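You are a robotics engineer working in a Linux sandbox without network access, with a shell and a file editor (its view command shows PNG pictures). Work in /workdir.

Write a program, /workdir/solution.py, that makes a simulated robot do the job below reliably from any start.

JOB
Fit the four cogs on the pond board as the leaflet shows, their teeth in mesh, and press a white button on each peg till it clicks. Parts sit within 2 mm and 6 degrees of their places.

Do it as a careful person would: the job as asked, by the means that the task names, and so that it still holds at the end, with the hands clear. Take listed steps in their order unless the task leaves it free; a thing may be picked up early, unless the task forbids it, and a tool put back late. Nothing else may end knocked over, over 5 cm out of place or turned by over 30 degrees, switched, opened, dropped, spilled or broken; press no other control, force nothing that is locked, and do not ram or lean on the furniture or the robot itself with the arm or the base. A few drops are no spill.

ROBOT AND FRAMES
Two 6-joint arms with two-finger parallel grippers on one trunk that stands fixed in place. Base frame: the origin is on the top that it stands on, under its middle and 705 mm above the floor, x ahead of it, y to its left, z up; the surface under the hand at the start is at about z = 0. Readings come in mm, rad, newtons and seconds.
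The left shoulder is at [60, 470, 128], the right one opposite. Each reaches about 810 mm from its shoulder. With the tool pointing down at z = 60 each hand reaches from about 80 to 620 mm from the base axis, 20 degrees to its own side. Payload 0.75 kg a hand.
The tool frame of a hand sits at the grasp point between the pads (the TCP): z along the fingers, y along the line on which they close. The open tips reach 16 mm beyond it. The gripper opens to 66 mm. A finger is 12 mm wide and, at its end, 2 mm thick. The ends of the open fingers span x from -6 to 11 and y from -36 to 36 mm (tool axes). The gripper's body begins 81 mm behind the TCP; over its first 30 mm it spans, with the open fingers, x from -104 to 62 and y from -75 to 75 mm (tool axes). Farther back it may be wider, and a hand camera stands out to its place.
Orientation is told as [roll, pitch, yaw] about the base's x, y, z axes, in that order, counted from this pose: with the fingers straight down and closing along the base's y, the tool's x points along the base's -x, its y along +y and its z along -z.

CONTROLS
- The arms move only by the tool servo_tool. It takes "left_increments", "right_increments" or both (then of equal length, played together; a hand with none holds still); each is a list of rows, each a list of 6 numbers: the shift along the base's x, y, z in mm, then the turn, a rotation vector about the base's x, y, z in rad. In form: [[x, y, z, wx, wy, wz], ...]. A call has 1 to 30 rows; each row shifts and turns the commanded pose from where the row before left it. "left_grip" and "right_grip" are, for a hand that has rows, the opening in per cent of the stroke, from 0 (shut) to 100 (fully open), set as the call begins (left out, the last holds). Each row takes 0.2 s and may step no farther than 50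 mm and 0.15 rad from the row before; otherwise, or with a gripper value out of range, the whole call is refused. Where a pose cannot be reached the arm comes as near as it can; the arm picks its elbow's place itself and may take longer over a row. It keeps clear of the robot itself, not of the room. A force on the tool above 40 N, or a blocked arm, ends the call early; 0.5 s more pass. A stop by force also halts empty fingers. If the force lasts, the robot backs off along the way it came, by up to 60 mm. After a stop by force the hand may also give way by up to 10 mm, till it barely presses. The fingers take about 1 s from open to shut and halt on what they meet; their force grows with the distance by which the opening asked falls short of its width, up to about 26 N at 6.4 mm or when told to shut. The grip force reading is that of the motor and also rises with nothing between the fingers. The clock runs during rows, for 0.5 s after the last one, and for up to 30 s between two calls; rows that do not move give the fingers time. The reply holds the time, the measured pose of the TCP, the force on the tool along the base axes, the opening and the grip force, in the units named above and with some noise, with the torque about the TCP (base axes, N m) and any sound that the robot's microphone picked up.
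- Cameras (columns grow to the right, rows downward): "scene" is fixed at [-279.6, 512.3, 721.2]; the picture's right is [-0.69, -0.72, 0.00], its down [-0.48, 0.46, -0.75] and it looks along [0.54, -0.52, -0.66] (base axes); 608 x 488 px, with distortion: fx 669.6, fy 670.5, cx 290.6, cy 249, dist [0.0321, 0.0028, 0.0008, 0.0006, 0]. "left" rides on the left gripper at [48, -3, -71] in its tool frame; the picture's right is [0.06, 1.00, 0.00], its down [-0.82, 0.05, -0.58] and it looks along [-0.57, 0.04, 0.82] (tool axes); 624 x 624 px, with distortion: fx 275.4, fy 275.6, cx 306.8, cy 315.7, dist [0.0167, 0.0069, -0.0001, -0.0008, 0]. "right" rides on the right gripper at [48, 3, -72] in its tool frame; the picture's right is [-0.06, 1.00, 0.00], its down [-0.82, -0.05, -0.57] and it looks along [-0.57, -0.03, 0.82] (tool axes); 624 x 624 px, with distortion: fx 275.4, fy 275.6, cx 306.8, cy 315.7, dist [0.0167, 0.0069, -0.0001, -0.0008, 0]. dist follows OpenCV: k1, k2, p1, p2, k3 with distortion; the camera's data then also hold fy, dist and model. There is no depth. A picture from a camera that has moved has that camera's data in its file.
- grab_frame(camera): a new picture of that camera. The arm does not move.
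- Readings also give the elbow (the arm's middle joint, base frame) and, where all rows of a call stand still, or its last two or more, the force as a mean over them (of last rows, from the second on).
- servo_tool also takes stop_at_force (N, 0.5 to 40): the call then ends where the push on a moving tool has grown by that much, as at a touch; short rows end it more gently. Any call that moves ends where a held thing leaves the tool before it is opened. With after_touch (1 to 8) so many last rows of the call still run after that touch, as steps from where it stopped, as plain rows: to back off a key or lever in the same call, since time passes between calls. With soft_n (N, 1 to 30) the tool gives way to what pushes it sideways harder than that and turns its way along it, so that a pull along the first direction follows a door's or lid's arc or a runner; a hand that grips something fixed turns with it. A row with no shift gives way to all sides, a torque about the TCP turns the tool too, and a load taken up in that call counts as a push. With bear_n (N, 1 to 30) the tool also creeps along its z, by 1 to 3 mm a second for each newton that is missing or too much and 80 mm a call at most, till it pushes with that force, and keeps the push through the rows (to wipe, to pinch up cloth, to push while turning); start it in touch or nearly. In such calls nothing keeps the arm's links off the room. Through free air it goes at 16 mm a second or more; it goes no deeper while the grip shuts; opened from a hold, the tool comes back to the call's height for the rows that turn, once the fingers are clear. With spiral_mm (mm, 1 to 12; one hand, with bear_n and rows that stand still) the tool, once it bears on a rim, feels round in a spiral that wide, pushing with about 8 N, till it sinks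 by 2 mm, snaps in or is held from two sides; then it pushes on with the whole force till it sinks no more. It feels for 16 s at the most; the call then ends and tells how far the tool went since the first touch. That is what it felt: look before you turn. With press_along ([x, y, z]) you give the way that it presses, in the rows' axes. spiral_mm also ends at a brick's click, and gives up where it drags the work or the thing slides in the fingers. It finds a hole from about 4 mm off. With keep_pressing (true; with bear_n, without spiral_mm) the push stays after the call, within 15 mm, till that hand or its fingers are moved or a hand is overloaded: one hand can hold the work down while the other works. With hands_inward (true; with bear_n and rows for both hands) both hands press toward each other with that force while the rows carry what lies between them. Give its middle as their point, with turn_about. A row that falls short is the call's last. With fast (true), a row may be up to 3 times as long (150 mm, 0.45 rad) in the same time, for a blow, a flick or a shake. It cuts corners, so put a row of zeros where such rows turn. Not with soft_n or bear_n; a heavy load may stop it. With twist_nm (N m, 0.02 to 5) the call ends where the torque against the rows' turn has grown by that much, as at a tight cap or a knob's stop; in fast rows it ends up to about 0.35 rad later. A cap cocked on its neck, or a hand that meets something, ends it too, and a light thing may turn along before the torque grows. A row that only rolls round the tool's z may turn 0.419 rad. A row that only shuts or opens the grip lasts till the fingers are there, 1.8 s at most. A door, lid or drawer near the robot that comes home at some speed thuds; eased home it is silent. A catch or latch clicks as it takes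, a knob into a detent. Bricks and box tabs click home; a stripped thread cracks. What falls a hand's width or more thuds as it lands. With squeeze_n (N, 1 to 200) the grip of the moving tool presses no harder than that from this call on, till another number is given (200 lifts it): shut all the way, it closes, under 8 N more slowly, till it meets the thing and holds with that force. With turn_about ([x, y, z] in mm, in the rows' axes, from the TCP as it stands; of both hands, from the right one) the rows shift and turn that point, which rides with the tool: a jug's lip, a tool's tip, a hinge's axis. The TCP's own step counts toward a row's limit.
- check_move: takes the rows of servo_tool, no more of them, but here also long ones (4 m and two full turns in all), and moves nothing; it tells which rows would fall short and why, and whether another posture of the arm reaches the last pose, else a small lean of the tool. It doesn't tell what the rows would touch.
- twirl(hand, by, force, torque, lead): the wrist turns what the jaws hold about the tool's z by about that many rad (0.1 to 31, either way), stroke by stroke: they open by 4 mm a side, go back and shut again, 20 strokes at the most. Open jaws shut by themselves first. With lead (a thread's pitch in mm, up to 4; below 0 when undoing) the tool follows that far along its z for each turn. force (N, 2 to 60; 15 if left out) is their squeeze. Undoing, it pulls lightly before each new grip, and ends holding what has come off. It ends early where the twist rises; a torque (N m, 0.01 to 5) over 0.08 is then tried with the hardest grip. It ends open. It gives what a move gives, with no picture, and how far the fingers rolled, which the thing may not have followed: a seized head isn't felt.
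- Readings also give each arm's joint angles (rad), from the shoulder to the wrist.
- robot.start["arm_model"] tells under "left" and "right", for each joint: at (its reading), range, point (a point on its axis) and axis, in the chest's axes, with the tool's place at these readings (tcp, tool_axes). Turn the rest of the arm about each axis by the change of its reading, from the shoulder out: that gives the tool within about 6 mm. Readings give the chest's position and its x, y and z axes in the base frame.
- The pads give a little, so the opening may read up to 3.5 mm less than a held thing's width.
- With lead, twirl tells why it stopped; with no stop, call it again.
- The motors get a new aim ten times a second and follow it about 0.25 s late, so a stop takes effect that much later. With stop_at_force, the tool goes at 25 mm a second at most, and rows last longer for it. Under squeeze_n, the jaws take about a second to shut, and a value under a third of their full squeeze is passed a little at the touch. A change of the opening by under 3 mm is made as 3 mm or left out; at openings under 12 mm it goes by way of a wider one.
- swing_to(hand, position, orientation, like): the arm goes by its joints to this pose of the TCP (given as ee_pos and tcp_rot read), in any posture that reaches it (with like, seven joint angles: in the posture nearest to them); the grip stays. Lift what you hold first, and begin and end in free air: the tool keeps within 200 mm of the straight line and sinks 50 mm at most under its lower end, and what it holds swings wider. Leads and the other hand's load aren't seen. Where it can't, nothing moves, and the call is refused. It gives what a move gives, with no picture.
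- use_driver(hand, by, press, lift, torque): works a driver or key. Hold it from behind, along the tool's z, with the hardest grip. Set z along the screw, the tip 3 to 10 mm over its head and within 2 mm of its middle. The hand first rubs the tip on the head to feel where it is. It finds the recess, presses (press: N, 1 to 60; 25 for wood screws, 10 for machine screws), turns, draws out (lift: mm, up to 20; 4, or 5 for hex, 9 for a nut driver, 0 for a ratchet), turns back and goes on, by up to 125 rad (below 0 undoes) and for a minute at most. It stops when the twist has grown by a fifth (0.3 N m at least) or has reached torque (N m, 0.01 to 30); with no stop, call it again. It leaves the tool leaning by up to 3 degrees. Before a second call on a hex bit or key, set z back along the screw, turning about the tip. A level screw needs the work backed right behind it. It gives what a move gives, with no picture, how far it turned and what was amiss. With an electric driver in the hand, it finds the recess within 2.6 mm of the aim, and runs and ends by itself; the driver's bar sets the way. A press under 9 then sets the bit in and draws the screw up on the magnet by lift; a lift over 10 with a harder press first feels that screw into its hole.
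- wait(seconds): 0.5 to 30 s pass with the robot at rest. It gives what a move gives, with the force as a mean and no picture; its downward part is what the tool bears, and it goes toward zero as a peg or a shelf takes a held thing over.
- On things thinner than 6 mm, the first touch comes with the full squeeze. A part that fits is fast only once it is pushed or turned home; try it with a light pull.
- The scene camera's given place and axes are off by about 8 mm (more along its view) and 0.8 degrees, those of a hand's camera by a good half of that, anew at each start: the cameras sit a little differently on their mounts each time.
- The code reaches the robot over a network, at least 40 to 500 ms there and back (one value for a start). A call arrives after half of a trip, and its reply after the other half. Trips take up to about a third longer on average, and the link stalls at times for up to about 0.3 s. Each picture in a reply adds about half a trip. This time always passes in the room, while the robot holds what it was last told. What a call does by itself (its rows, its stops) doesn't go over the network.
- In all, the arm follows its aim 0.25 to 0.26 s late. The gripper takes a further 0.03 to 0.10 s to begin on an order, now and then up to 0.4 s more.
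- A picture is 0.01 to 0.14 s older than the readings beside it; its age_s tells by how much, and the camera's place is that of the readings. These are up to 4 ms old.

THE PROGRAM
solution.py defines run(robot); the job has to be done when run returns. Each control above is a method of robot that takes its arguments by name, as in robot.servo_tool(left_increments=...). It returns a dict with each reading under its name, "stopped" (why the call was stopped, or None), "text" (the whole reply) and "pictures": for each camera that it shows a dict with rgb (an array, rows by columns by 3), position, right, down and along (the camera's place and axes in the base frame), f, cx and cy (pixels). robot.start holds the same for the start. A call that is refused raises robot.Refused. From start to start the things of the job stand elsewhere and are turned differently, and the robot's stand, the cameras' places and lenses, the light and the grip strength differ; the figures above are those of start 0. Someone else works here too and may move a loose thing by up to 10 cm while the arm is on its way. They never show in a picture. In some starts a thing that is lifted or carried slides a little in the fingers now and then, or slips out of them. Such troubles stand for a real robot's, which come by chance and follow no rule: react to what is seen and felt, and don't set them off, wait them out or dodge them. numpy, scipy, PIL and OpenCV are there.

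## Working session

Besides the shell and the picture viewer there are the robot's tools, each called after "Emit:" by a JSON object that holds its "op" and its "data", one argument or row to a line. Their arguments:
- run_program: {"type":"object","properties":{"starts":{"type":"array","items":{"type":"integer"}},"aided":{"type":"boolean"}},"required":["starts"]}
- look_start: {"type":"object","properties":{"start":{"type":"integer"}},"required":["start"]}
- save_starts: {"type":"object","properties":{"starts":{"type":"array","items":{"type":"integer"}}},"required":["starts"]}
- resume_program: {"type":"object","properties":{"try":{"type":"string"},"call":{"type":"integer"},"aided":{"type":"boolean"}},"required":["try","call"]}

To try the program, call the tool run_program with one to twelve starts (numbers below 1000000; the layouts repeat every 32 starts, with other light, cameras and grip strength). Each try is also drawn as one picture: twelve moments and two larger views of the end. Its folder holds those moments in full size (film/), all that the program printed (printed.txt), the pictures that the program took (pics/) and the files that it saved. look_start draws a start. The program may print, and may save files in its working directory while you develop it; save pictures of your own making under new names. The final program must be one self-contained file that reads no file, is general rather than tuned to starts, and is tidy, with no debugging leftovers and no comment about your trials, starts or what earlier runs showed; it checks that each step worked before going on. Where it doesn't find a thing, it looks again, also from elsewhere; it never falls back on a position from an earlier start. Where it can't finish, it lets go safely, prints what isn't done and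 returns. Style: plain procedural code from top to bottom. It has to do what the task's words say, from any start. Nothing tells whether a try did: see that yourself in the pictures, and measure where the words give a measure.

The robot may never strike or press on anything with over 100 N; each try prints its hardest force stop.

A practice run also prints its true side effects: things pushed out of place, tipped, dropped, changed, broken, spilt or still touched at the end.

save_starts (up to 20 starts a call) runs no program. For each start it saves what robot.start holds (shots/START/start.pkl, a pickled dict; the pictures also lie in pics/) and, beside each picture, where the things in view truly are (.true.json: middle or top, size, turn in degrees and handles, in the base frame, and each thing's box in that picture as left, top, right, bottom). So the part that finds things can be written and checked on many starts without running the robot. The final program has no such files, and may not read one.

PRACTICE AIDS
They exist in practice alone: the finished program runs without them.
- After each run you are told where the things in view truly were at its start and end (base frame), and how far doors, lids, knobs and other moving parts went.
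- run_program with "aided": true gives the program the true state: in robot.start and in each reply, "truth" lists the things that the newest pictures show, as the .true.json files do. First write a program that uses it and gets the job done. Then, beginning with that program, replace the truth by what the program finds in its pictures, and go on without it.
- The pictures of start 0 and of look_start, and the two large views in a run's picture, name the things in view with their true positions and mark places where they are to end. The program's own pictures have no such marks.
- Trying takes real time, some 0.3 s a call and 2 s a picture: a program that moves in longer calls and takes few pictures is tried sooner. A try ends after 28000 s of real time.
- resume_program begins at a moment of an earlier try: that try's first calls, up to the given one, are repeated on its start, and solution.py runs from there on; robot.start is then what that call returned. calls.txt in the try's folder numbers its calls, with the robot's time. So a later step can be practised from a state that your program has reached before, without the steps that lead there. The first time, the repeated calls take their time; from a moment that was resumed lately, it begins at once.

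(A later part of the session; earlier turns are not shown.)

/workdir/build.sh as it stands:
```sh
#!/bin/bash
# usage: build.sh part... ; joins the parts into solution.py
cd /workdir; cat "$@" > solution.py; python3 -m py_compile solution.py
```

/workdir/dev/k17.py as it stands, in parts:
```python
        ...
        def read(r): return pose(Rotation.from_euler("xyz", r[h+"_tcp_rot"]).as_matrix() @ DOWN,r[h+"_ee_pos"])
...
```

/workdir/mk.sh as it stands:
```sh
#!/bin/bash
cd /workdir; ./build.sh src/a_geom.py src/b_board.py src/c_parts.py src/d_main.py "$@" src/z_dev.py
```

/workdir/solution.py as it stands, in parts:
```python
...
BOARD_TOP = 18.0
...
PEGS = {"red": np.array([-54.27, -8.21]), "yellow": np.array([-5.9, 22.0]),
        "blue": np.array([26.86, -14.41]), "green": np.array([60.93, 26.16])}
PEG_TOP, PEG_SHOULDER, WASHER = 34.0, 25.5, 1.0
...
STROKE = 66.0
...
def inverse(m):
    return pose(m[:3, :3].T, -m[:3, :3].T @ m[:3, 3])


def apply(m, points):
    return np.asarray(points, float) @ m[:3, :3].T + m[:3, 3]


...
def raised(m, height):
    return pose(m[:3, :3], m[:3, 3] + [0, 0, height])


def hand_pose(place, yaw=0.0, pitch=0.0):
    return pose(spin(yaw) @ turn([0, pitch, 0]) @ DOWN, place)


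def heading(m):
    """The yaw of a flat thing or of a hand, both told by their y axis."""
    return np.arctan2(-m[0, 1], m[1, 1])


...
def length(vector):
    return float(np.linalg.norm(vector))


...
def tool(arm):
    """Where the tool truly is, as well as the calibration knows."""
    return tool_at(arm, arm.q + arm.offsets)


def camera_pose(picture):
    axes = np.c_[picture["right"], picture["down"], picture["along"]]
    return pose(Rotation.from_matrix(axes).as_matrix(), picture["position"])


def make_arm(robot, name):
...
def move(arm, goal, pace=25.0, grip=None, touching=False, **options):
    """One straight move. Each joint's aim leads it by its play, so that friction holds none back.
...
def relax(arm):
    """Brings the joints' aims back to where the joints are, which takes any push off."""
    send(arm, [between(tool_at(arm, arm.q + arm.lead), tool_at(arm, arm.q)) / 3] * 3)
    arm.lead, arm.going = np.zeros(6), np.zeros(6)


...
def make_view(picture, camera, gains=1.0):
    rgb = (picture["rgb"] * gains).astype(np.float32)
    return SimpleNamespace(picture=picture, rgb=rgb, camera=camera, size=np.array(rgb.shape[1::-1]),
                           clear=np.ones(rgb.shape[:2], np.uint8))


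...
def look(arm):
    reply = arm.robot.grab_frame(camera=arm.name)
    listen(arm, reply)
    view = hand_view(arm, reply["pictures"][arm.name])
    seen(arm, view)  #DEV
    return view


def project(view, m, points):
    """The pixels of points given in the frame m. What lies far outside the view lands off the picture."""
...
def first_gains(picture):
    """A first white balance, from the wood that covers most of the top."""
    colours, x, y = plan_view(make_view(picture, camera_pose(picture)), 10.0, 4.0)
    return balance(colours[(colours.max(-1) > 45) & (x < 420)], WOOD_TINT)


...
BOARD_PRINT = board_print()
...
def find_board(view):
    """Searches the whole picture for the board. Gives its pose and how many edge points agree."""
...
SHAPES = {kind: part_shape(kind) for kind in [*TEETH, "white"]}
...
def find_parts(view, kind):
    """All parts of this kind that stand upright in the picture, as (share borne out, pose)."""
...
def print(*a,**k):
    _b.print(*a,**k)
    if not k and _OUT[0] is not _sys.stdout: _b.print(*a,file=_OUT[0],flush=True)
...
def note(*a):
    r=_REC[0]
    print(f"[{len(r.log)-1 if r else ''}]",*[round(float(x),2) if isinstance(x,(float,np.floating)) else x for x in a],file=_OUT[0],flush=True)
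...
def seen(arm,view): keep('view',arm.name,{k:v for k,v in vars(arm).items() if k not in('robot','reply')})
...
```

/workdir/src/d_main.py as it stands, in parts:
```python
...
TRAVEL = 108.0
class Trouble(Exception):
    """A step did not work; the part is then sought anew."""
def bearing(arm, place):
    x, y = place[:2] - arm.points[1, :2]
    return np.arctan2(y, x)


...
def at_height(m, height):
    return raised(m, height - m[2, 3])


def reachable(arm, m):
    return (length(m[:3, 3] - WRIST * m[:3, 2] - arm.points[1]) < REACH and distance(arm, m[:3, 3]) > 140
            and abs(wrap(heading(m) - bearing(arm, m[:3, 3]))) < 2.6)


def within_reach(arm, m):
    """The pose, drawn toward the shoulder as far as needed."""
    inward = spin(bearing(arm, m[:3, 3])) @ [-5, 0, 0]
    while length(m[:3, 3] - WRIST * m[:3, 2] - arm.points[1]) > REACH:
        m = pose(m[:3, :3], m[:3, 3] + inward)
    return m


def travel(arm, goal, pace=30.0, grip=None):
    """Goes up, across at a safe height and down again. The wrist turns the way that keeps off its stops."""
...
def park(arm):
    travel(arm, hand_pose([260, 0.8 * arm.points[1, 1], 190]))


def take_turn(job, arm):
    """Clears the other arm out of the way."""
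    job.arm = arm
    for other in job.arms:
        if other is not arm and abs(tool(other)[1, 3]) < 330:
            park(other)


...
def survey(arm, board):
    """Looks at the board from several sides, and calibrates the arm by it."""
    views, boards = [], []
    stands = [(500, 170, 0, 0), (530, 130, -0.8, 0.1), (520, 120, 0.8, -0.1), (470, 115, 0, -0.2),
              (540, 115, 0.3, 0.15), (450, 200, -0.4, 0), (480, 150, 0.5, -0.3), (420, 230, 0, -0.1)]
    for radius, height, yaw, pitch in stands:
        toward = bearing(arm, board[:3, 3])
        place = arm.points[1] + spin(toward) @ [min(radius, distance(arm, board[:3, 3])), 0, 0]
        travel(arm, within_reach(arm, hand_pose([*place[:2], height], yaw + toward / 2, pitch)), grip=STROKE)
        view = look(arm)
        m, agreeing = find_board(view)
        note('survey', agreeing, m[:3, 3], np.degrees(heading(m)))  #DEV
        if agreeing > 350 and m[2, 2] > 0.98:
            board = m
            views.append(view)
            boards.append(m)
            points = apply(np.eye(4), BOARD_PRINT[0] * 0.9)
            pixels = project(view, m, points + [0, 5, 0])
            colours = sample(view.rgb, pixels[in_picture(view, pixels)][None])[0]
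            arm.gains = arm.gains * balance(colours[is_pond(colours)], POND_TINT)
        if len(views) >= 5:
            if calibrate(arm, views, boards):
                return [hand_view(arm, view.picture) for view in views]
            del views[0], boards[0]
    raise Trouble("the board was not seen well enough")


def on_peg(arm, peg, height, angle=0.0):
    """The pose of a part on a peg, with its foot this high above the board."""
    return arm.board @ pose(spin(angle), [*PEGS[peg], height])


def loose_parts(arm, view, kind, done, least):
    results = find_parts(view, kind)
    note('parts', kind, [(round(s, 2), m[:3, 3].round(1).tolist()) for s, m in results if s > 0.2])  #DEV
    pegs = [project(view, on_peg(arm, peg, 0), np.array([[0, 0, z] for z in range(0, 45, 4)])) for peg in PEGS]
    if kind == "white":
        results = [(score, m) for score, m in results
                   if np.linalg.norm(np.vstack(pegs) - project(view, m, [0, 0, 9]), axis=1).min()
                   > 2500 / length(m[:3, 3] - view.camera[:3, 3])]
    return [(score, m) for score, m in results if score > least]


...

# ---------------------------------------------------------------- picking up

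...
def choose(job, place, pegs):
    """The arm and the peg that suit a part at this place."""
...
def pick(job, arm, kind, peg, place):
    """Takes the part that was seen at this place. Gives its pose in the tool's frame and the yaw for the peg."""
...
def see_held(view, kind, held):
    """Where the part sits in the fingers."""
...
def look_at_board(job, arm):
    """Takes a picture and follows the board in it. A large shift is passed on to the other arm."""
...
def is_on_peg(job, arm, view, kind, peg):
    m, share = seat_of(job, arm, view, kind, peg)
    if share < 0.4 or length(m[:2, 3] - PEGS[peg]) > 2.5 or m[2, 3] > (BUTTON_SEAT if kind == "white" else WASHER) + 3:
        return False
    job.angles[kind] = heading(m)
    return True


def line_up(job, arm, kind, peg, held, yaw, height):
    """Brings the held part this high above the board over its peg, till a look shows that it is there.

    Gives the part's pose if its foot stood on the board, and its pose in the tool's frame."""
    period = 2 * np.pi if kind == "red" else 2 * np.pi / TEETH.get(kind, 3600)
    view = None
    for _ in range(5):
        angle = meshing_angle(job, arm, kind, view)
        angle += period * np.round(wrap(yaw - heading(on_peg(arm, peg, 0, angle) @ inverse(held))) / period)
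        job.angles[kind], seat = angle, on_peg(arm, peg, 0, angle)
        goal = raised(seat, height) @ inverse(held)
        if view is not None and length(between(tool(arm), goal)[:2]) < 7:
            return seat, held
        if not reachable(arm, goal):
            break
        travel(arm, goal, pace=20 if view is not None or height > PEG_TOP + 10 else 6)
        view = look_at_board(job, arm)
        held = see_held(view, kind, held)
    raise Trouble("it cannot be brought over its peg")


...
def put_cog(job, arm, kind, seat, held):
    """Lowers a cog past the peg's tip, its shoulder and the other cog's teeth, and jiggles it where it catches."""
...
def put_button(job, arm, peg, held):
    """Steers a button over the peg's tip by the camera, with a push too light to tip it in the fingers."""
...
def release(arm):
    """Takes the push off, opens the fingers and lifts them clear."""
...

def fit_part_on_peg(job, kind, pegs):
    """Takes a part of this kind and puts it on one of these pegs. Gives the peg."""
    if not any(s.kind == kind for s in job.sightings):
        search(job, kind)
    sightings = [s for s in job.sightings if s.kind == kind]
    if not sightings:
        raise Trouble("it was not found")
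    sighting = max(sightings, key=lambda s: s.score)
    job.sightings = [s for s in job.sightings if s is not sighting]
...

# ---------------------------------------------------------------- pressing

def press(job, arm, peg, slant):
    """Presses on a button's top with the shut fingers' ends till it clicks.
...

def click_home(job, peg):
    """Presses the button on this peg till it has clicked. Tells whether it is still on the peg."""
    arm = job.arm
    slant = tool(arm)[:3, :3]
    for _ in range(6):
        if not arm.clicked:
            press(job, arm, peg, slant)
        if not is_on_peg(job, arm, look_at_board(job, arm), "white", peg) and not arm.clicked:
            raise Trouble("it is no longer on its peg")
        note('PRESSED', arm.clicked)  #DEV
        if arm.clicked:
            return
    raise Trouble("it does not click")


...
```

```bash
cd /workdir; cp src/d_main.py src/old_d_main_014.py; python3 - <<'E'
s=open('src/d_main.py').read()
def rep(a,b,cnt=1):
    global s
    assert s.count(a)>=1,a
    s=s.replace(a,b)
# survey
rep('''    for radius, height, yaw, pitch in stands:
''','''    for radius, height, yaw, pitch in 2 * stands:
''')
rep('''            points = apply(np.eye(4), BOARD_PRINT[0] * 0.9)
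            pixels = project(view, m, points + [0, 5, 0])
''','''            pixels = project(view, m, 0.9 * BOARD_PRINT[0] + [0, 5, 0])
''')
i=s.index('def loose_parts'); j=s.index('# ---------------------------------------------------------------- picking up')
s=s[:i]+'''def loose_parts(arm, view, kind, least):
    results = find_parts(view, kind)
    note('parts', kind, [(round(float(s), 2), m[:3, 3].round(1).tolist()) for s, m in results if s > 0.2])  #DEV
    pegs = [project(view, on_peg(arm, peg, 0), np.array([[0, 0, z] for z in range(0, 45, 4)])) for peg in PEGS]
    if kind == "white":
        results = [(score, m) for score, m in results
                   if np.linalg.norm(np.vstack(pegs) - project(view, m, [0, 0, 9]), axis=1).min()
                   > 2500 / length(m[:3, 3] - view.camera[:3, 3])]
    return [(score, m) for score, m in results if score > least]


def remember(job, kind, results):
    """Keeps the best sighting of each part."""
    for score, m in results:
        known = [s for s in job.sightings if s.kind == kind and length(s.place - m[:3, 3]) < 30]
        if all(s.score < score for s in known):
            forget(job, kind, m[:3, 3])
            job.sightings.append(SimpleNamespace(kind=kind, score=score, place=m[:3, 3]))


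def forget(job, kind, place):
    job.sightings = [s for s in job.sightings if s.kind != kind or length(s.place - place) >= 30]


def note_sightings(job, arm, view):
    for kind in SHAPES:
        if kind not in job.done:
            remember(job, kind, loose_parts(arm, view, kind, 0.35 if kind == "white" else 0.45))


def best_sighting(job, kind):
    """Where a part of this kind was seen. While none shows clearly, the hands look from one stand after another."""
    stands = [(arm, x, y, yaw) for x, y, yaw in ((270, 300, 0), (290, 120, -0.4), (270, 460, 0), (380, 240, 0),
                                                 (210, 170, -1.4), (230, 300, 1.0)) for arm in job.arms]
    for arm, x, y, yaw in stands:
        if any(s.kind == kind and s.score > 0.6 for s in job.sightings):
            break
        side = np.sign(arm.points[1, 1])
        take_turn(job, arm)
        travel(arm, within_reach(arm, hand_pose([x, side * y, 180], side * yaw)), grip=STROKE)
        note_sightings(job, arm, look(arm))
    sightings = [s for s in job.sightings if s.kind == kind]
    if not sightings:
        raise Trouble("it was not found")
    return max(sightings, key=lambda s: s.score).place


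'''+s[j:]
rep('''    view = look(arm)
    results = loose_parts(arm, view, kind, job.done, 0.45)
    if not results:
        raise Trouble("the part is not where it was seen")
    return min((m for _, m in results), key=lambda m: length(m[:2, 3] - place[:2]))
''','''    results = loose_parts(arm, look(arm), kind, 0.5)
    remember(job, kind, results)
    forget(job, kind, place)
    if not results:
        raise Trouble("the part is not where it was seen")
    part = min((m for _, m in results), key=lambda m: length(m[:2, 3] - place[:2]))
    forget(job, kind, part[:3, 3])
    return part
''')
rep('''    view = look_at_board(job, arm)
    gap = (view.tool @ see_held(view, kind, held))[:3, 3] - on_peg(arm, kind, WASHER)[:3, 3]
''','''    gap = (look_at_board(job, arm).tool @ held)[:3, 3] - on_peg(arm, kind, WASHER)[:3, 3]
''')
i=s.index('def fit_part_on_peg'); j=s.index('# ---------------------------------------------------------------- pressing')
s=s[:i]+'''def bring(job, arm, kind, peg, place):
    """Takes the part that was seen at this place, puts it on the peg and lets go."""
    held, yaw = pick(job, arm, kind, peg, place)
    seat, held = line_up(job, arm, kind, peg, held, yaw, PEG_TOP + 22)
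    for _ in range(3 if kind == "white" else 5):
        seat, held = line_up(job, arm, kind, peg, held, yaw, PEG_TOP + 6)
        job.reached_peg = True
        if put_button(job, arm, peg, held) if kind == "white" else put_cog(job, arm, kind, seat, held):
            return release(arm)
        note('RETRY')  #DEV
        relax(arm)
        move(arm, at_height(tool(arm) @ held, BOARD_TOP + PEG_TOP + 12) @ inverse(held), 6)
    raise Trouble("it does not go onto its peg")


def over_peg(arm, peg, height):
    """A pose for the empty hand this high over a peg, leaning no more than needed."""
    place = on_peg(arm, peg, height)[:3, 3]
    poses = [hand_pose(place, bearing(arm, place) * (0.5 + lean), -lean) for lean in np.radians(np.arange(0, 37, 6))]
    return next((m for m in poses if reachable(arm, at_height(m, TRAVEL))), within_reach(arm, poses[-1]))


def inspect(job, arm, kind, peg):
    """Tells whether the part sits on its peg. What does not show at once is looked at from elsewhere."""
    for height in (None, 70, 95):
        if height or length((tool(arm) - on_peg(arm, peg, 0))[:2, 3]) > 20:
            travel(arm, over_peg(arm, peg, height or 85), grip=STROKE)
        if is_on_peg(job, arm, look_at_board(job, arm), kind, peg):
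            return True
    return False


'''+s[j:]
i=s.index('def click_home')
s=s[:i]+'''def click_home(job, arm, peg):
    """Presses the button on this peg till it has clicked."""
    slant = tool(arm)[:3, :3]
    for _ in range(3):
        if arm.clicked:
            return
        press(job, arm, peg, slant)
        note('PRESSED', arm.clicked)  #DEV
        if not inspect(job, arm, "white", peg) and not arm.clicked:
            raise Trouble("it is no longer on its peg")
    if not arm.clicked:
        raise Trouble("it does not click")


# ---------------------------------------------------------------- the job

def let_go(arm):
    """Puts back what the hand still holds, and lifts the open hand clear."""
    relax(arm)
    if arm.taken_at is not None and arm.width > 10:
        travel(arm, raised(arm.taken_at, 25))
        move(arm, raised(arm.taken_at, 1), 8)
    if arm.width < STROKE - 5:
        release(arm)
    travel(arm, within_reach(arm, hand_pose([*tool(arm)[:2, 3], 150], heading(tool(arm)))))


def install(job, kind, pegs):
    """Gets a part of this kind onto one of these pegs, and starts anew after any trouble. Gives the peg."""
    job.reached_peg = False
    for attempt in range(8):
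        try:
            if attempt:
                let_go(job.arm)
                note_sightings(job, job.arm, look(job.arm))
            if not (job.reached_peg and (job.arm.clicked or inspect(job, job.arm, kind, job.peg))):
                job.reached_peg = False
                place = best_sighting(job, kind)
                arm, job.peg = choose(job, place, pegs)
                note('=====', kind, arm.name, job.peg, 0, place)  #DEV
                take_turn(job, arm)
                arm.clicked = False
                bring(job, arm, kind, job.peg, place)
                if not inspect(job, arm, kind, job.peg):
                    raise Trouble("it does not sit on its peg")
            if kind == "white":
                click_home(job, job.arm, job.peg)
            return job.peg
        except Trouble as trouble:
            print(f"The {kind} part: {trouble}.")
    raise Trouble(f"the {kind} part could not be fitted")


def first_sight(job, robot):
    """Roughly where the board is: by the scene camera, if need be with the arms out of its way, else by a hand's."""
    picture = robot.start["pictures"]["scene"]
    for arm in [*job.arms, *job.arms]:
        board, agreeing = find_board(make_view(picture, camera_pose(picture), first_gains(picture)))
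        if agreeing > 250:
            return board
        take_turn(job, arm)
        travel(arm, within_reach(arm, hand_pose([290, 0.3 * arm.points[1, 1], 220])))
        board, agreeing = find_board(look(arm))
        if agreeing > 250:
            return board
        park(arm)
        picture = robot.grab_frame(camera="scene")["pictures"]["scene"]
    raise Trouble("the board was not found")


def run(robot):
    job = SimpleNamespace(arms=[make_arm(robot, "left"), make_arm(robot, "right")], sightings=[], done=[], angles={})
    bare_pegs = list(PEGS)
    try:
        board = first_sight(job, robot)
        for arm in job.arms[::-1]:
            take_turn(job, arm)
            for view in survey(arm, board):
                note_sightings(job, arm, view)
            board = arm.board
            travel(arm, hand_pose([280, 0.55 * arm.points[1, 1], 180]))
            note_sightings(job, arm, look(arm))
        note([(s.kind, round(float(s.score), 2), s.place.round().tolist()) for s in job.sightings])  #DEV
        for kind in PEGS:
            job.done.append(install(job, kind, [kind]))
        while bare_pegs:
            bare_pegs.remove(install(job, "white", bare_pegs))
        print("All four cogs are in mesh, and all four buttons have clicked.")
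    except (Trouble, robot.Refused) as trouble:
        left = [f"the {kind} cog" for kind in PEGS if kind not in job.done]
        left += [f"the button on the {peg} cog's peg" for peg in bare_pegs]
        print(f"Stopped: {trouble}. Not done: {', '.join(left)}.")
    for arm in job.arms:
        try:
            if arm.taken_at is not None or arm.width < STROKE - 5:
                let_go(arm)
            if abs(tool(arm)[1, 3]) < 330 or tool(arm)[2, 3] < 150:
                park(arm)
        except (Trouble, robot.Refused) as trouble:
            print(f"The {arm.name} hand could not be cleared: {trouble}.")
'''
open('src/d_main.py','w').write(s)
E
./mk.sh; python3 -m pyflakes solution.py 2>/dev/null | head; python3 -c "import solution"
```

```text
(no output)
```

Emit:
{"op": "run_program", "data": {
  "starts": [100,101,102,103,105,106,107,108,110,111,113,117],
  "aided": true
}}

```text
start 100: the program ran to its end; ended at 625 s after 396 calls; force stops 0; side effects: none; picture: runs/015_start100/film.png
truly, at the start (base frame, mm): cog board middle [359.0, 37.0, 26.0], turned -96.0 degrees; red cog middle [327.0, 371.0, 20.0], turned 78.0 degrees; yellow cog middle [251.0, -143.0, 18.0], turned 20.0 degrees; blue cog middle [339.0, -187.0, 18.0], turned 64.0 degrees; green cog middle [333.0, 256.0, 18.0], turned 40.0 degrees; peg button middle [241.0, 363.0, 15.0], turned -92.0 degrees; peg button middle [243.0, 303.0, 15.0], turned -92.0 degrees; peg button middle [247.0, 243.0, 15.0], turned -92.0 degrees; peg button middle [257.0, -217.0, 15.0], turned -90.0 degrees; wooden play tray middle [293.0, -175.0, 7.0], turned -90.0 degrees; leaflet middle [586.0, 1.0, 133.0], turned -99.0 degrees; green stacking ring middle [365.0,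 -315.0, 9.0], turned -90.0 degrees; wooden play tray middle [290.0, 332.0, 7.0], turned -92.0 degrees; yellow stacking ring middle [500.0, -325.0, 61.0], turned -90.0 degrees; orange stacking ring middle [500.0, -325.0, 43.0], turned -90.0 degrees; red stacking ring middle [500.0, -325.0, 25.0], turned -90.0 degrees
truly, at the end (base frame, mm): cog board middle [358.0, 37.0, 26.0], turned -96.0 degrees; red cog middle [356.0, 92.0, 33.0], turned -96.0 degrees; yellow cog middle [381.0, 41.0, 31.0], turned 48.0 degrees; blue cog middle [342.0, 12.0, 31.0], turned 91.0 degrees; green cog middle [378.0, -26.0, 31.0], turned 20.0 degrees; peg button middle [341.0, 12.0, 53.0], turned -122.0 degrees; peg button middle [381.0, 41.0, 53.0], turned -119.0 degrees; peg button middle [356.0, 92.0, 53.0], turned -121.0 degrees; peg button middle [378.0, -26.0, 53.0], turned -65.0 degrees; blue stacking ring middle [285.0, -370.0, 9.0], turned -90.0 degrees; wooden play tray middle [290.0, 332.0, 7.0], turned -92.0 degrees; red cube block middle [330.0, -440.0, 16.0], turned -90.0 degrees; blue cylinder block middle [308.0, -493.0, 19.0], turned -73.0 degrees; green stacking ring middle [365.0, -315.0, 9.0], turned -90.0 degrees; yellow triangle block middle [335.0, -543.0, 19.0], turned -56.0 degrees; teal fish ball middle [478.0, 384.0, 52.0], turned -90.0 degrees
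truly, parts that move: shape sorter lid turns from 0 (shut) to 115 (open) degrees: -0 at the start, -0 to -0 on the way, -0 at the end; left birch drawer slides from 0 (shut) to 304 (open) mm: 0 at the start, 0 to 0 on the way, 0 at the end; top grey drawer slides from 0 (shut) to 296 (open) mm: 0 at the start, 0 to 0 on the way, 0 at the end
All four cogs are in mesh, and all four buttons have clicked.

start 101: the program ran to its end; ended at 484 s after 446 calls; force stops 0; side effects: none; picture: runs/015_start101/film.png
truly, at the start (base frame, mm): cog board middle [237.0, 53.0, 26.0], turned -5.0 degrees; red cog middle [325.0, 334.0, 20.0], turned 78.0 degrees; yellow cog middle [242.0, -109.0, 18.0], turned 23.0 degrees; blue cog middle [332.0, -149.0, 18.0], turned 67.0 degrees; green cog middle [330.0, 218.0, 18.0], turned 40.0 degrees; peg button middle [238.0, 326.0, 15.0], turned -92.0 degrees; peg button middle [240.0, 266.0, 15.0], turned -92.0 degrees; peg button middle [244.0, 206.0, 15.0], turned -92.0 degrees; peg button middle [251.0, -182.0, 15.0], turned -87.0 degrees; wooden play tray middle [285.0, -139.0, 7.0], turned -87.0 degrees; leaflet middle [559.0, -4.0, 133.0], turned -87.0 degrees; wooden play tray middle [287.0, 295.0, 7.0], turned -92.0 degrees; green stacking ring middle [365.0, -315.0, 9.0], turned -90.0 degrees; yellow stacking ring middle [500.0, -325.0, 61.0], turned -90.0 degrees; orange stacking ring middle [500.0, -325.0, 43.0], turned -90.0 degrees; red stacking ring middle [500.0, -325.0, 25.0], turned -90.0 degrees
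truly, at the end (base frame, mm): cog board middle [247.0, 49.0, 26.0], turned -9.0 degrees; red cog middle [193.0, 49.0, 33.0], turned -9.0 degrees; yellow cog middle [245.0, 71.0, 31.0], turned 60.0 degrees; blue cog middle [271.0, 31.0, 31.0], turned 103.0 degrees; green cog middle [311.0, 65.0, 31.0], turned 13.0 degrees; peg button middle [311.0, 65.0, 53.0], turned -124.0 degrees; peg button middle [193.0, 49.0, 53.0], turned -134.0 degrees; peg button middle [245.0, 71.0, 53.0], turned -130.0 degrees; peg button middle [271.0, 31.0, 53.0], turned -52.0 degrees; blue stacking ring middle [285.0, -370.0, 9.0], turned -90.0 degrees; red cube block middle [330.0, -440.0, 16.0], turned -90.0 degrees; wooden play tray middle [287.0, 295.0, 7.0], turned -92.0 degrees; blue cylinder block middle [308.0, -493.0, 19.0], turned -73.0 degrees; green stacking ring middle [365.0, -315.0, 9.0], turned -90.0 degrees; yellow triangle block middle [335.0, -543.0, 19.0], turned -56.0 degrees; teal fish ball middle [478.0, 384.0, 52.0], turned -90.0 degrees
truly, parts that move: shape sorter lid turns from 0 (shut) to 115 (open) degrees: -0 at the start, -0 to -0 on the way, -0 at the end
All four cogs are in mesh, and all four buttons have clicked.

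start 102: the program ran to its end; ended at 464 s after 415 calls; force stops 0; side effects: none; picture: runs/015_start102/film.png
truly, at the start (base frame, mm): cog board middle [266.0, 48.0, 26.0], turned -24.0 degrees; red cog middle [334.0, 382.0, 20.0], turned 81.0 degrees; yellow cog middle [258.0, -141.0, 18.0], turned 24.0 degrees; blue cog middle [350.0, -179.0, 18.0], turned 68.0 degrees; green cog middle [346.0, 267.0, 18.0], turned 43.0 degrees; peg button middle [249.0, 370.0, 15.0], turned -89.0 degrees; peg button middle [254.0, 310.0, 15.0], turned -89.0 degrees; peg button middle [262.0, 250.0, 15.0], turned -89.0 degrees; peg button middle [270.0, -215.0, 15.0], turned -86.0 degrees; wooden play tray middle [303.0, -170.0, 7.0], turned -86.0 degrees; leaflet middle [582.0, 0.0, 133.0], turned -100.0 degrees; wooden play tray middle [299.0, 341.0, 7.0], turned -89.0 degrees; green stacking ring middle [365.0, -315.0, 9.0], turned -90.0 degrees; yellow stacking ring middle [500.0, -325.0, 61.0], turned -90.0 degrees; teal fish ball middle [478.0, 384.0, 52.0], turned -90.0 degrees; orange stacking ring middle [500.0, -325.0, 43.0], turned -90.0 degrees
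truly, at the end (base frame, mm): cog board middle [266.0, 47.0, 26.0], turned -25.0 degrees; red cog middle [213.0, 62.0, 33.0], turned -24.0 degrees; yellow cog middle [269.0, 70.0, 31.0], turned 46.0 degrees; blue cog middle [284.0, 23.0, 31.0], turned 113.0 degrees; green cog middle [331.0, 46.0, 31.0], turned 28.0 degrees; peg button middle [269.0, 70.0, 53.0], turned -122.0 degrees; peg button middle [284.0, 24.0, 53.0], turned -127.0 degrees; peg button middle [213.0, 63.0, 53.0], turned -123.0 degrees; peg button middle [331.0, 46.0, 53.0], turned -53.0 degrees; blue stacking ring middle [285.0, -370.0, 9.0], turned -90.0 degrees; wooden play tray middle [299.0, 341.0, 7.0], turned -89.0 degrees; red cube block middle [330.0, -440.0, 16.0], turned -90.0 degrees; blue cylinder block middle [308.0, -493.0, 19.0], turned -73.0 degrees; green stacking ring middle [365.0, -315.0, 9.0], turned -90.0 degrees; yellow triangle block middle [335.0, -543.0, 19.0], turned -56.0 degrees; teal fish ball middle [478.0, 384.0, 52.0], turned -90.0 degrees
truly, parts that move: shape sorter lid turns from 0 (shut) to 115 (open) degrees: -0 at the start, -0 to -0 on the way, -0 at the end; top grey drawer slides from 0 (shut) to 296 (open) mm: 0 at the start, 0 to 0 on the way, 0 at the end
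All four cogs are in mesh, and all four buttons have clicked.

start 103: the program ran to its end; ended at 626 s after 427 calls; force stops 0; side effects: none; picture: runs/015_start103/film.png
truly, at the start (base frame, mm): cog board middle [273.0, 21.0, 26.0], turned -10.0 degrees; red cog middle [315.0, 322.0, 20.0], turned 78.0 degrees; yellow cog middle [251.0, -143.0, 18.0], turned 20.0 degrees; blue cog middle [339.0, -187.0, 18.0], turned 64.0 degrees; green cog middle [321.0, 207.0, 18.0], turned 40.0 degrees; peg button middle [229.0, 315.0, 15.0], turned -92.0 degrees; peg button middle [231.0, 255.0, 15.0], turned -92.0 degrees; peg button middle [235.0, 195.0, 15.0], turned -92.0 degrees; peg button middle [257.0, -217.0, 15.0], turned -90.0 degrees; wooden play tray middle [278.0, 283.0, 7.0], turned -92.0 degrees; wooden play tray middle [293.0, -175.0, 7.0], turned -90.0 degrees; teal fish ball middle [478.0, 384.0, 52.0], turned -90.0 degrees; leaflet middle [532.0, 41.0, 133.0], turned -91.0 degrees; green stacking ring middle [365.0, -315.0, 9.0], turned -90.0 degrees; green and orange spiky ball middle [579.0, 369.0, 59.0], turned 11.0 degrees; yellow stacking ring middle [500.0, -325.0, 61.0], turned -90.0 degrees
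truly, at the end (base frame, mm): cog board middle [235.0, 57.0, 26.0], turned -11.0 degrees; red cog middle [180.0, 59.0, 33.0], turned -10.0 degrees; yellow cog middle [233.0, 80.0, 31.0], turned 60.0 degrees; blue cog middle [258.0, 38.0, 31.0], turned 102.0 degrees; green cog middle [299.0, 72.0, 31.0], turned 11.0 degrees; peg button middle [299.0, 71.0, 53.0], turned -127.0 degrees; peg button middle [180.0, 59.0, 53.0], turned -129.0 degrees; peg button middle [233.0, 80.0, 53.0], turned -129.0 degrees; peg button middle [258.0, 38.0, 53.0], turned -51.0 degrees; blue stacking ring middle [285.0, -370.0, 9.0], turned -90.0 degrees; red cube block middle [330.0, -440.0, 16.0], turned -90.0 degrees; wooden play tray middle [278.0, 283.0, 7.0], turned -92.0 degrees; blue cylinder block middle [308.0, -493.0, 19.0], turned -73.0 degrees; green stacking ring middle [365.0, -315.0, 9.0], turned -90.0 degrees; yellow triangle block middle [335.0, -543.0, 19.0], turned -56.0 degrees; teal fish ball middle [478.0, 384.0, 52.0], turned -90.0 degrees
truly, parts that move: shape sorter lid turns from 0 (shut) to 115 (open) degrees: -0 at the start, -0 to -0 on the way, -0 at the end; top grey drawer slides from 0 (shut) to 296 (open) mm: 0 at the start, 0 to 0 on the way, 0 at the end
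The red part: the move was stopped.
All four cogs are in mesh, and all four buttons have clicked.

start 105: the program ran to its end; ended at 595 s after 517 calls; force stops 0; side effects: none; picture: runs/015_start105/film.png
truly, at the start (base frame, mm): cog board middle [338.0, 41.0, 26.0], turned -82.0 degrees; red cog middle [317.0, 401.0, 20.0], turned 86.0 degrees; yellow cog middle [251.0, -143.0, 18.0], turned 20.0 degrees; blue cog middle [339.0, -187.0, 18.0], turned 64.0 degrees; green cog middle [339.0, 287.0, 18.0], turned 48.0 degrees; peg button middle [233.0, 381.0, 15.0], turned -84.0 degrees; peg button middle [243.0, 322.0, 15.0], turned -84.0 degrees; peg button middle [256.0, 263.0, 15.0], turned -84.0 degrees; peg button middle [257.0, -217.0, 15.0], turned -90.0 degrees; wooden play tray middle [293.0, -175.0, 7.0], turned -90.0 degrees; leaflet middle [578.0, -8.0, 133.0], turned -100.0 degrees; green stacking ring middle [365.0, -315.0, 9.0], turned -90.0 degrees; wooden play tray middle [286.0, 357.0, 7.0], turned -84.0 degrees; yellow stacking ring middle [500.0, -325.0, 61.0], turned -90.0 degrees; orange stacking ring middle [500.0, -325.0, 43.0], turned -90.0 degrees; teal fish ball middle [478.0, 384.0, 52.0], turned -90.0 degrees
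truly, at the end (base frame, mm): cog board middle [347.0, 46.0, 26.0], turned -77.0 degrees; red cog middle [328.0, 97.0, 33.0], turned -77.0 degrees; yellow cog middle [367.0, 57.0, 31.0], turned 65.0 degrees; blue cog middle [339.0, 18.0, 31.0], turned 114.0 degrees; green cog middle [386.0, -7.0, 31.0], turned 29.0 degrees; peg button middle [339.0, 17.0, 53.0], turned -108.0 degrees; peg button middle [367.0, 57.0, 53.0], turned -105.0 degrees; peg button middle [328.0, 97.0, 53.0], turned -106.0 degrees; peg button middle [386.0, -7.0, 53.0], turned -67.0 degrees; blue stacking ring middle [285.0, -370.0, 9.0], turned -90.0 degrees; wooden play tray middle [286.0, 357.0, 7.0], turned -84.0 degrees; red cube block middle [330.0, -440.0, 16.0], turned -90.0 degrees; blue cylinder block middle [308.0, -493.0, 19.0], turned -73.0 degrees; green stacking ring middle [365.0, -315.0, 9.0], turned -90.0 degrees; yellow triangle block middle [335.0, -543.0, 19.0], turned -56.0 degrees; teal fish ball middle [478.0, 384.0, 52.0], turned -90.0 degrees
truly, parts that move: shape sorter lid turns from 0 (shut) to 115 (open) degrees: -0 at the start, -0 to -0 on the way, -0 at the end; top grey drawer slides from 0 (shut) to 296 (open) mm: 0 at the start, 0 to 0 on the way, 0 at the end
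All four cogs are in mesh, and all four buttons have clicked.

start 106: the program ran to its end; ended at 557 s after 406 calls; force stops 0; side effects: none; picture: runs/015_start106/film.png
truly, at the start (base frame, mm): cog board middle [294.0, 48.0, 26.0], turned -90.0 degrees; red cog middle [311.0, 373.0, 20.0], turned 78.0 degrees; yellow cog middle [246.0, -131.0, 18.0], turned 19.0 degrees; blue cog middle [332.0, -177.0, 18.0], turned 63.0 degrees; green cog middle [315.0, 258.0, 18.0], turned 40.0 degrees; peg button middle [224.0, 367.0, 15.0], turned -92.0 degrees; peg button middle [226.0, 306.0, 15.0], turned -92.0 degrees; peg button middle [230.0, 246.0, 15.0], turned -92.0 degrees; peg button middle [250.0, -205.0, 15.0], turned -91.0 degrees; wooden play tray middle [287.0, -164.0, 7.0], turned -91.0 degrees; leaflet middle [575.0, 8.0, 133.0], turned -92.0 degrees; wooden play tray middle [273.0, 335.0, 7.0], turned -92.0 degrees; green stacking ring middle [365.0, -315.0, 9.0], turned -90.0 degrees; yellow stacking ring middle [500.0, -325.0, 61.0], turned -90.0 degrees; teal fish ball middle [478.0, 384.0, 52.0], turned -90.0 degrees; orange stacking ring middle [500.0, -325.0, 43.0], turned -90.0 degrees
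truly, at the end (base frame, mm): cog board middle [294.0, 48.0, 26.0], turned -89.0 degrees; red cog middle [285.0, 102.0, 33.0], turned -90.0 degrees; yellow cog middle [316.0, 55.0, 31.0], turned 54.0 degrees; blue cog middle [280.0, 21.0, 31.0], turned 102.0 degrees; green cog middle [321.0, -12.0, 31.0], turned 21.0 degrees; peg button middle [280.0, 22.0, 53.0], turned -121.0 degrees; peg button middle [316.0, 54.0, 53.0], turned -120.0 degrees; peg button middle [285.0, 102.0, 53.0], turned -121.0 degrees; peg button middle [321.0, -12.0, 53.0], turned -63.0 degrees; blue stacking ring middle [285.0, -370.0, 9.0], turned -90.0 degrees; wooden play tray middle [273.0, 335.0, 7.0], turned -92.0 degrees; red cube block middle [330.0, -440.0, 16.0], turned -90.0 degrees; blue cylinder block middle [308.0, -493.0, 19.0], turned -73.0 degrees; green stacking ring middle [365.0, -315.0, 9.0], turned -90.0 degrees; yellow triangle block middle [335.0, -543.0, 19.0], turned -56.0 degrees; teal fish ball middle [478.0, 384.0, 52.0], turned -90.0 degrees
truly, parts that move: left birch drawer slides from 0 (shut) to 304 (open) mm: 0 at the start, 0 to 0 on the way, 0 at the end; shape sorter lid turns from 0 (shut) to 115 (open) degrees: -0 at the start, -0 to -0 on the way, -0 at the end; top grey drawer slides from 0 (shut) to 296 (open) mm: 0 at the start, 0 to 0 on the way, 0 at the end
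All four cogs are in mesh, and all four buttons have clicked.

start 107: the program ran to its end; ended at 627 s after 487 calls; force stops 0; side effects: none; picture: runs/015_start107/film.png
truly, at the start (base frame, mm): cog board middle [316.0, 38.0, 26.0], turned -86.0 degrees; red cog middle [336.0, 384.0, 20.0], turned 80.0 degrees; yellow cog middle [251.0, -143.0, 18.0], turned 20.0 degrees; blue cog middle [339.0, -187.0, 18.0], turned 64.0 degrees; green cog middle [345.0, 269.0, 18.0], turned 42.0 degrees; peg button middle [250.0, 374.0, 15.0], turned -90.0 degrees; peg button middle [254.0, 314.0, 15.0], turned -90.0 degrees; peg button middle [260.0, 254.0, 15.0], turned -90.0 degrees; peg button middle [257.0, -217.0, 15.0], turned -90.0 degrees; wooden play tray middle [293.0, -175.0, 7.0], turned -90.0 degrees; leaflet middle [566.0, 12.0, 133.0], turned -81.0 degrees; wooden play tray middle [300.0, 344.0, 7.0], turned -90.0 degrees; green stacking ring middle [365.0, -315.0, 9.0], turned -90.0 degrees; yellow stacking ring middle [500.0, -325.0, 61.0], turned -90.0 degrees; teal fish ball middle [478.0, 384.0, 52.0], turned -90.0 degrees; ring stacker middle [500.0, -325.0, 72.0], turned -90.0 degrees
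truly, at the end (base frame, mm): cog board middle [316.0, 38.0, 26.0], turned -86.0 degrees; red cog middle [305.0, 91.0, 33.0], turned -86.0 degrees; yellow cog middle [338.0, 46.0, 31.0], turned 58.0 degrees; blue cog middle [304.0, 10.0, 31.0], turned 102.0 degrees; green cog middle [347.0, -21.0, 31.0], turned -3.0 degrees; peg button middle [304.0, 10.0, 53.0], turned -123.0 degrees; peg button middle [338.0, 45.0, 53.0], turned -120.0 degrees; peg button middle [304.0, 91.0, 53.0], turned -122.0 degrees; peg button middle [347.0, -21.0, 53.0], turned -53.0 degrees; blue stacking ring middle [285.0, -370.0, 9.0], turned -90.0 degrees; wooden play tray middle [300.0, 344.0, 7.0], turned -90.0 degrees; red cube block middle [330.0, -440.0, 16.0], turned -90.0 degrees; blue cylinder block middle [308.0, -493.0, 19.0], turned -73.0 degrees; green stacking ring middle [365.0, -315.0, 9.0], turned -90.0 degrees; yellow triangle block middle [335.0, -543.0, 19.0], turned -56.0 degrees; teal fish ball middle [478.0, 384.0, 52.0], turned -90.0 degrees
truly, parts that move: shape sorter lid turns from 0 (shut) to 115 (open) degrees: -0 at the start, -0 to -0 on the way, -0 at the end; top grey drawer slides from 0 (shut) to 296 (open) mm: 0 at the start, 0 to 0 on the way, 0 at the end
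The white part: the part is not seen in the fingers.
All four cogs are in mesh, and all four buttons have clicked.

start 108: the program ran to its end; ended at 526 s after 412 calls; force stops 0; side effects: none; picture: runs/015_start108/film.png
truly, at the start (base frame, mm): cog board middle [328.0, 48.0, 26.0], turned -88.0 degrees; red cog middle [302.0, 395.0, 20.0], turned 79.0 degrees; yellow cog middle [251.0, -143.0, 18.0], turned 20.0 degrees; blue cog middle [339.0, -187.0, 18.0], turned 64.0 degrees; green cog middle [310.0, 280.0, 18.0], turned 41.0 degrees; peg button middle [216.0, 386.0, 15.0], turned -91.0 degrees; peg button middle [220.0, 326.0, 15.0], turned -91.0 degrees; peg button middle [225.0, 266.0, 15.0], turned -91.0 degrees; peg button middle [257.0, -217.0, 15.0], turned -90.0 degrees; wooden play tray middle [293.0, -175.0, 7.0], turned -90.0 degrees; leaflet middle [553.0, -12.0, 133.0], turned -82.0 degrees; green stacking ring middle [365.0, -315.0, 9.0], turned -90.0 degrees; wooden play tray middle [266.0, 356.0, 7.0], turned -91.0 degrees; yellow stacking ring middle [500.0, -325.0, 61.0], turned -90.0 degrees; orange stacking ring middle [500.0, -325.0, 43.0], turned -90.0 degrees; teal fish ball middle [478.0, 384.0, 52.0], turned -90.0 degrees
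truly, at the end (base frame, mm): cog board middle [327.0, 48.0, 26.0], turned -88.0 degrees; red cog middle [316.0, 102.0, 33.0], turned -88.0 degrees; yellow cog middle [349.0, 55.0, 31.0], turned 56.0 degrees; blue cog middle [314.0, 21.0, 31.0], turned 100.0 degrees; green cog middle [355.0, -11.0, 31.0], turned 26.0 degrees; peg button middle [314.0, 21.0, 53.0], turned -120.0 degrees; peg button middle [348.0, 55.0, 53.0], turned -118.0 degrees; peg button middle [316.0, 102.0, 53.0], turned -120.0 degrees; peg button middle [355.0, -11.0, 53.0], turned -62.0 degrees; blue stacking ring middle [285.0, -370.0, 9.0], turned -90.0 degrees; wooden play tray middle [266.0, 356.0, 7.0], turned -91.0 degrees; red cube block middle [330.0, -440.0, 16.0], turned -90.0 degrees; blue cylinder block middle [308.0, -493.0, 19.0], turned -73.0 degrees; green stacking ring middle [365.0, -315.0, 9.0], turned -90.0 degrees; yellow triangle block middle [335.0, -543.0, 19.0], turned -56.0 degrees; teal fish ball middle [478.0, 384.0, 52.0], turned -90.0 degrees
truly, parts that move: left birch drawer slides from 0 (shut) to 304 (open) mm: 0 at the start, 0 to 0 on the way, 0 at the end; shape sorter lid turns from 0 (shut) to 115 (open) degrees: -0 at the start, -0 to -0 on the way, -0 at the end
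All four cogs are in mesh, and all four buttons have clicked.

start 110: the program ran to its end; ended at 506 s after 418 calls; force stops 0; side effects: none; picture: runs/015_start110/film.png
truly, at the start (base frame, mm): cog board middle [257.0, 37.0, 26.0], turned 98.0 degrees; red cog middle [316.0, 371.0, 20.0], turned 84.0 degrees; yellow cog middle [251.0, -143.0, 18.0], turned 20.0 degrees; blue cog middle [339.0, -187.0, 18.0], turned 64.0 degrees; green cog middle [333.0, 257.0, 18.0], turned 46.0 degrees; peg button middle [231.0, 355.0, 15.0], turned -86.0 degrees; peg button middle [239.0, 296.0, 15.0], turned -86.0 degrees; peg button middle [249.0, 236.0, 15.0], turned -86.0 degrees; peg button middle [257.0, -217.0, 15.0], turned -90.0 degrees; wooden play tray middle [283.0, 329.0, 7.0], turned -86.0 degrees; wooden play tray middle [293.0, -175.0, 7.0], turned -90.0 degrees; teal fish ball middle [478.0, 384.0, 52.0], turned -90.0 degrees; leaflet middle [534.0, 37.0, 133.0], turned -87.0 degrees; green and orange spiky ball middle [579.0, 369.0, 59.0], turned 11.0 degrees; clear scalloped dish middle [531.0, 408.0, 15.0], turned -90.0 degrees; pink and blue spiky ball middle [536.0, 469.0, 59.0], turned 13.0 degrees
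truly, at the end (base frame, mm): cog board middle [257.0, 37.0, 26.0], turned 98.0 degrees; red cog middle [273.0, -16.0, 33.0], turned 94.0 degrees; yellow cog middle [236.0, 28.0, 31.0], turned 75.0 degrees; blue cog middle [268.0, 65.0, 31.0], turned 97.0 degrees; green cog middle [223.0, 93.0, 31.0], turned 13.0 degrees; peg button middle [267.0, 65.0, 53.0], turned -107.0 degrees; peg button middle [236.0, 28.0, 53.0], turned -119.0 degrees; peg button middle [223.0, 93.0, 53.0], turned -116.0 degrees; peg button middle [273.0, -15.0, 53.0], turned -56.0 degrees; blue stacking ring middle [285.0, -370.0, 9.0], turned -90.0 degrees; red cube block middle [330.0, -440.0, 16.0], turned -90.0 degrees; wooden play tray middle [283.0, 329.0, 7.0], turned -86.0 degrees; blue cylinder block middle [308.0, -493.0, 19.0], turned -73.0 degrees; green stacking ring middle [365.0, -315.0, 9.0], turned -90.0 degrees; yellow triangle block middle [335.0, -543.0, 19.0], turned -56.0 degrees; teal fish ball middle [478.0, 384.0, 52.0], turned -90.0 degrees
truly, parts that move: shape sorter lid turns from 0 (shut) to 115 (open) degrees: -0 at the start, -0 to -0 on the way, -0 at the end
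All four cogs are in mesh, and all four buttons have clicked.

start 111: the program ran to its end; ended at 569 s after 429 calls; force stops 0; side effects: none; picture: runs/015_start111/film.png
truly, at the start (base frame, mm): cog board middle [270.0, 59.0, 26.0], turned -16.0 degrees; red cog middle [329.0, 350.0, 20.0], turned 80.0 degrees; yellow cog middle [255.0, -143.0, 18.0], turned 23.0 degrees; blue cog middle [345.0, -183.0, 18.0], turned 67.0 degrees; green cog middle [338.0, 235.0, 18.0], turned 42.0 degrees; peg button middle [243.0, 340.0, 15.0], turned -90.0 degrees; peg button middle [247.0, 280.0, 15.0], turned -90.0 degrees; peg button middle [253.0, 220.0, 15.0], turned -90.0 degrees; peg button middle [265.0, -217.0, 15.0], turned -87.0 degrees; wooden play tray middle [298.0, -173.0, 7.0], turned -87.0 degrees; wooden play tray middle [293.0, 310.0, 7.0], turned -90.0 degrees; leaflet middle [548.0, -8.0, 133.0], turned -83.0 degrees; teal fish ball middle [478.0, 384.0, 52.0], turned -90.0 degrees; green stacking ring middle [365.0, -315.0, 9.0], turned -90.0 degrees; yellow stacking ring middle [500.0, -325.0, 61.0], turned -90.0 degrees; blue stacking ring middle [285.0, -370.0, 9.0], turned -90.0 degrees
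truly, at the end (base frame, mm): cog board middle [270.0, 58.0, 26.0], turned -16.0 degrees; red cog middle [215.0, 66.0, 33.0], turned -17.0 degrees; yellow cog middle [270.0, 81.0, 31.0], turned 58.0 degrees; blue cog middle [291.0, 38.0, 31.0], turned 94.0 degrees; green cog middle [335.0, 67.0, 31.0], turned 9.0 degrees; peg button middle [270.0, 81.0, 53.0], turned -121.0 degrees; peg button middle [335.0, 67.0, 53.0], turned -116.0 degrees; peg button middle [216.0, 66.0, 53.0], turned -123.0 degrees; peg button middle [291.0, 37.0, 53.0], turned -22.0 degrees; blue stacking ring middle [285.0, -370.0, 9.0], turned -90.0 degrees; wooden play tray middle [293.0, 310.0, 7.0], turned -90.0 degrees; red cube block middle [330.0, -440.0, 16.0], turned -90.0 degrees; blue cylinder block middle [308.0, -493.0, 19.0], turned -73.0 degrees; green stacking ring middle [365.0, -315.0, 9.0], turned -90.0 degrees; yellow triangle block middle [335.0, -543.0, 19.0], turned -56.0 degrees; teal fish ball middle [478.0, 384.0, 52.0], turned -90.0 degrees
truly, parts that move: shape sorter lid turns from 0 (shut) to 115 (open) degrees: -0 at the start, -0 to -0 on the way, -0 at the end; top grey drawer slides from 0 (shut) to 296 (open) mm: 0 at the start, 0 to 0 on the way, 0 at the end
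All four cogs are in mesh, and all four buttons have clicked.

start 113: the program ran to its end; ended at 632 s after 410 calls; force stops 0; side effects: none; picture: runs/015_start113/film.png
truly, at the start (base frame, mm): cog board middle [261.0, 50.0, 26.0], turned -89.0 degrees; red cog middle [330.0, 370.0, 20.0], turned 77.0 degrees; yellow cog middle [273.0, -133.0, 18.0], turned 16.0 degrees; blue cog middle [358.0, -182.0, 18.0], turned 60.0 degrees; green cog middle [334.0, 255.0, 18.0], turned 39.0 degrees; peg button middle [243.0, 364.0, 15.0], turned -93.0 degrees; peg button middle [245.0, 304.0, 15.0], turned -93.0 degrees; peg button middle [248.0, 244.0, 15.0], turned -93.0 degrees; peg button middle [274.0, -207.0, 15.0], turned -94.0 degrees; leaflet middle [540.0, -25.0, 133.0], turned -90.0 degrees; wooden play tray middle [313.0, -167.0, 7.0], turned -94.0 degrees; green stacking ring middle [365.0, -315.0, 9.0], turned -90.0 degrees; wooden play tray middle [292.0, 332.0, 7.0], turned -93.0 degrees; yellow stacking ring middle [500.0, -325.0, 61.0], turned -90.0 degrees; orange stacking ring middle [500.0, -325.0, 43.0], turned -90.0 degrees; red stacking ring middle [500.0, -325.0, 25.0], turned -90.0 degrees
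truly, at the end (base frame, mm): cog board middle [178.0, 76.0, 26.0], turned -92.0 degrees; red cog middle [171.0, 130.0, 33.0], turned -91.0 degrees; yellow cog middle [200.0, 81.0, 31.0], turned 52.0 degrees; blue cog middle [163.0, 49.0, 31.0], turned 95.0 degrees; green cog middle [202.0, 15.0, 31.0], turned -7.0 degrees; peg button middle [200.0, 81.0, 53.0], turned -128.0 degrees; peg button middle [163.0, 50.0, 53.0], turned -134.0 degrees; peg button middle [171.0, 130.0, 53.0], turned -135.0 degrees; peg button middle [202.0, 14.0, 53.0], turned -56.0 degrees; blue stacking ring middle [285.0, -370.0, 9.0], turned -90.0 degrees; red cube block middle [330.0, -440.0, 16.0], turned -90.0 degrees; wooden play tray middle [292.0, 332.0, 7.0], turned -93.0 degrees; blue cylinder block middle [308.0, -493.0, 19.0], turned -73.0 degrees; green stacking ring middle [365.0, -315.0, 9.0], turned -90.0 degrees; yellow triangle block middle [335.0, -543.0, 19.0], turned -56.0 degrees; shape sorter lid middle [463.0, -515.0, 89.0], turned to -0.0 degrees (shut 0.0, open 115.0)
truly, parts that move: top grey drawer slides from 0 (shut) to 296 (open) mm: 0 at the start, 0 to 0 on the way, 0 at the end; shape sorter lid turns from 0 (shut) to 115 (open) degrees: -0 at the start, -0 to -0 on the way, -0 at the end
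All four cogs are in mesh, and all four buttons have clicked.

start 117: the program ran to its end; ended at 627 s after 416 calls; force stops 0; side effects: none; picture: runs/015_start117/film.png
truly, at the start (base frame, mm): cog board middle [237.0, 25.0, 26.0], turned -6.0 degrees; red cog middle [324.0, 317.0, 20.0], turned 77.0 degrees; yellow cog middle [255.0, -139.0, 18.0], turned 18.0 degrees; blue cog middle [342.0, -186.0, 18.0], turned 62.0 degrees; green cog middle [326.0, 202.0, 18.0], turned 39.0 degrees; peg button middle [237.0, 312.0, 15.0], turned -93.0 degrees; peg button middle [238.0, 252.0, 15.0], turned -93.0 degrees; peg button middle [240.0, 191.0, 15.0], turned -93.0 degrees; peg button middle [259.0, -213.0, 15.0], turned -92.0 degrees; wooden play tray middle [296.0, -172.0, 7.0], turned -92.0 degrees; wooden play tray middle [285.0, 279.0, 7.0], turned -93.0 degrees; leaflet middle [560.0, 41.0, 133.0], turned -89.0 degrees; teal fish ball middle [478.0, 384.0, 52.0], turned -90.0 degrees; green stacking ring middle [365.0, -315.0, 9.0], turned -90.0 degrees; green and orange spiky ball middle [579.0, 369.0, 59.0], turned 11.0 degrees; yellow stacking ring middle [500.0, -325.0, 61.0], turned -90.0 degrees
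truly, at the end (base frame, mm): cog board middle [236.0, 26.0, 26.0], turned -6.0 degrees; red cog middle [182.0, 24.0, 33.0], turned -5.0 degrees; yellow cog middle [232.0, 49.0, 31.0], turned 65.0 degrees; blue cog middle [261.0, 9.0, 31.0], turned 107.0 degrees; green cog middle [299.0, 46.0, 31.0], turned 16.0 degrees; peg button middle [299.0, 46.0, 53.0], turned -123.0 degrees; peg button middle [181.0, 24.0, 53.0], turned -135.0 degrees; peg button middle [232.0, 49.0, 53.0], turned -128.0 degrees; peg button middle [261.0, 10.0, 53.0], turned -60.0 degrees; blue stacking ring middle [285.0, -370.0, 9.0], turned -90.0 degrees; red cube block middle [330.0, -440.0, 16.0], turned -90.0 degrees; wooden play tray middle [285.0, 279.0, 7.0], turned -93.0 degrees; blue cylinder block middle [308.0, -493.0, 19.0], turned -73.0 degrees; green stacking ring middle [365.0, -315.0, 9.0], turned -90.0 degrees; teal fish ball middle [478.0, 384.0, 52.0], turned -90.0 degrees; yellow triangle block middle [335.0, -543.0, 19.0], turned -56.0 degrees
truly, parts that move: shape sorter lid turns from 0 (shut) to 115 (open) degrees: -0 at the start, -0 to -0 on the way, -0 at the end; top grey drawer slides from 0 (shut) to 296 (open) mm: 0 at the start, 0 to 0 on the way, 0 at the end
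All four cogs are in mesh, and all four buttons have clicked.
```

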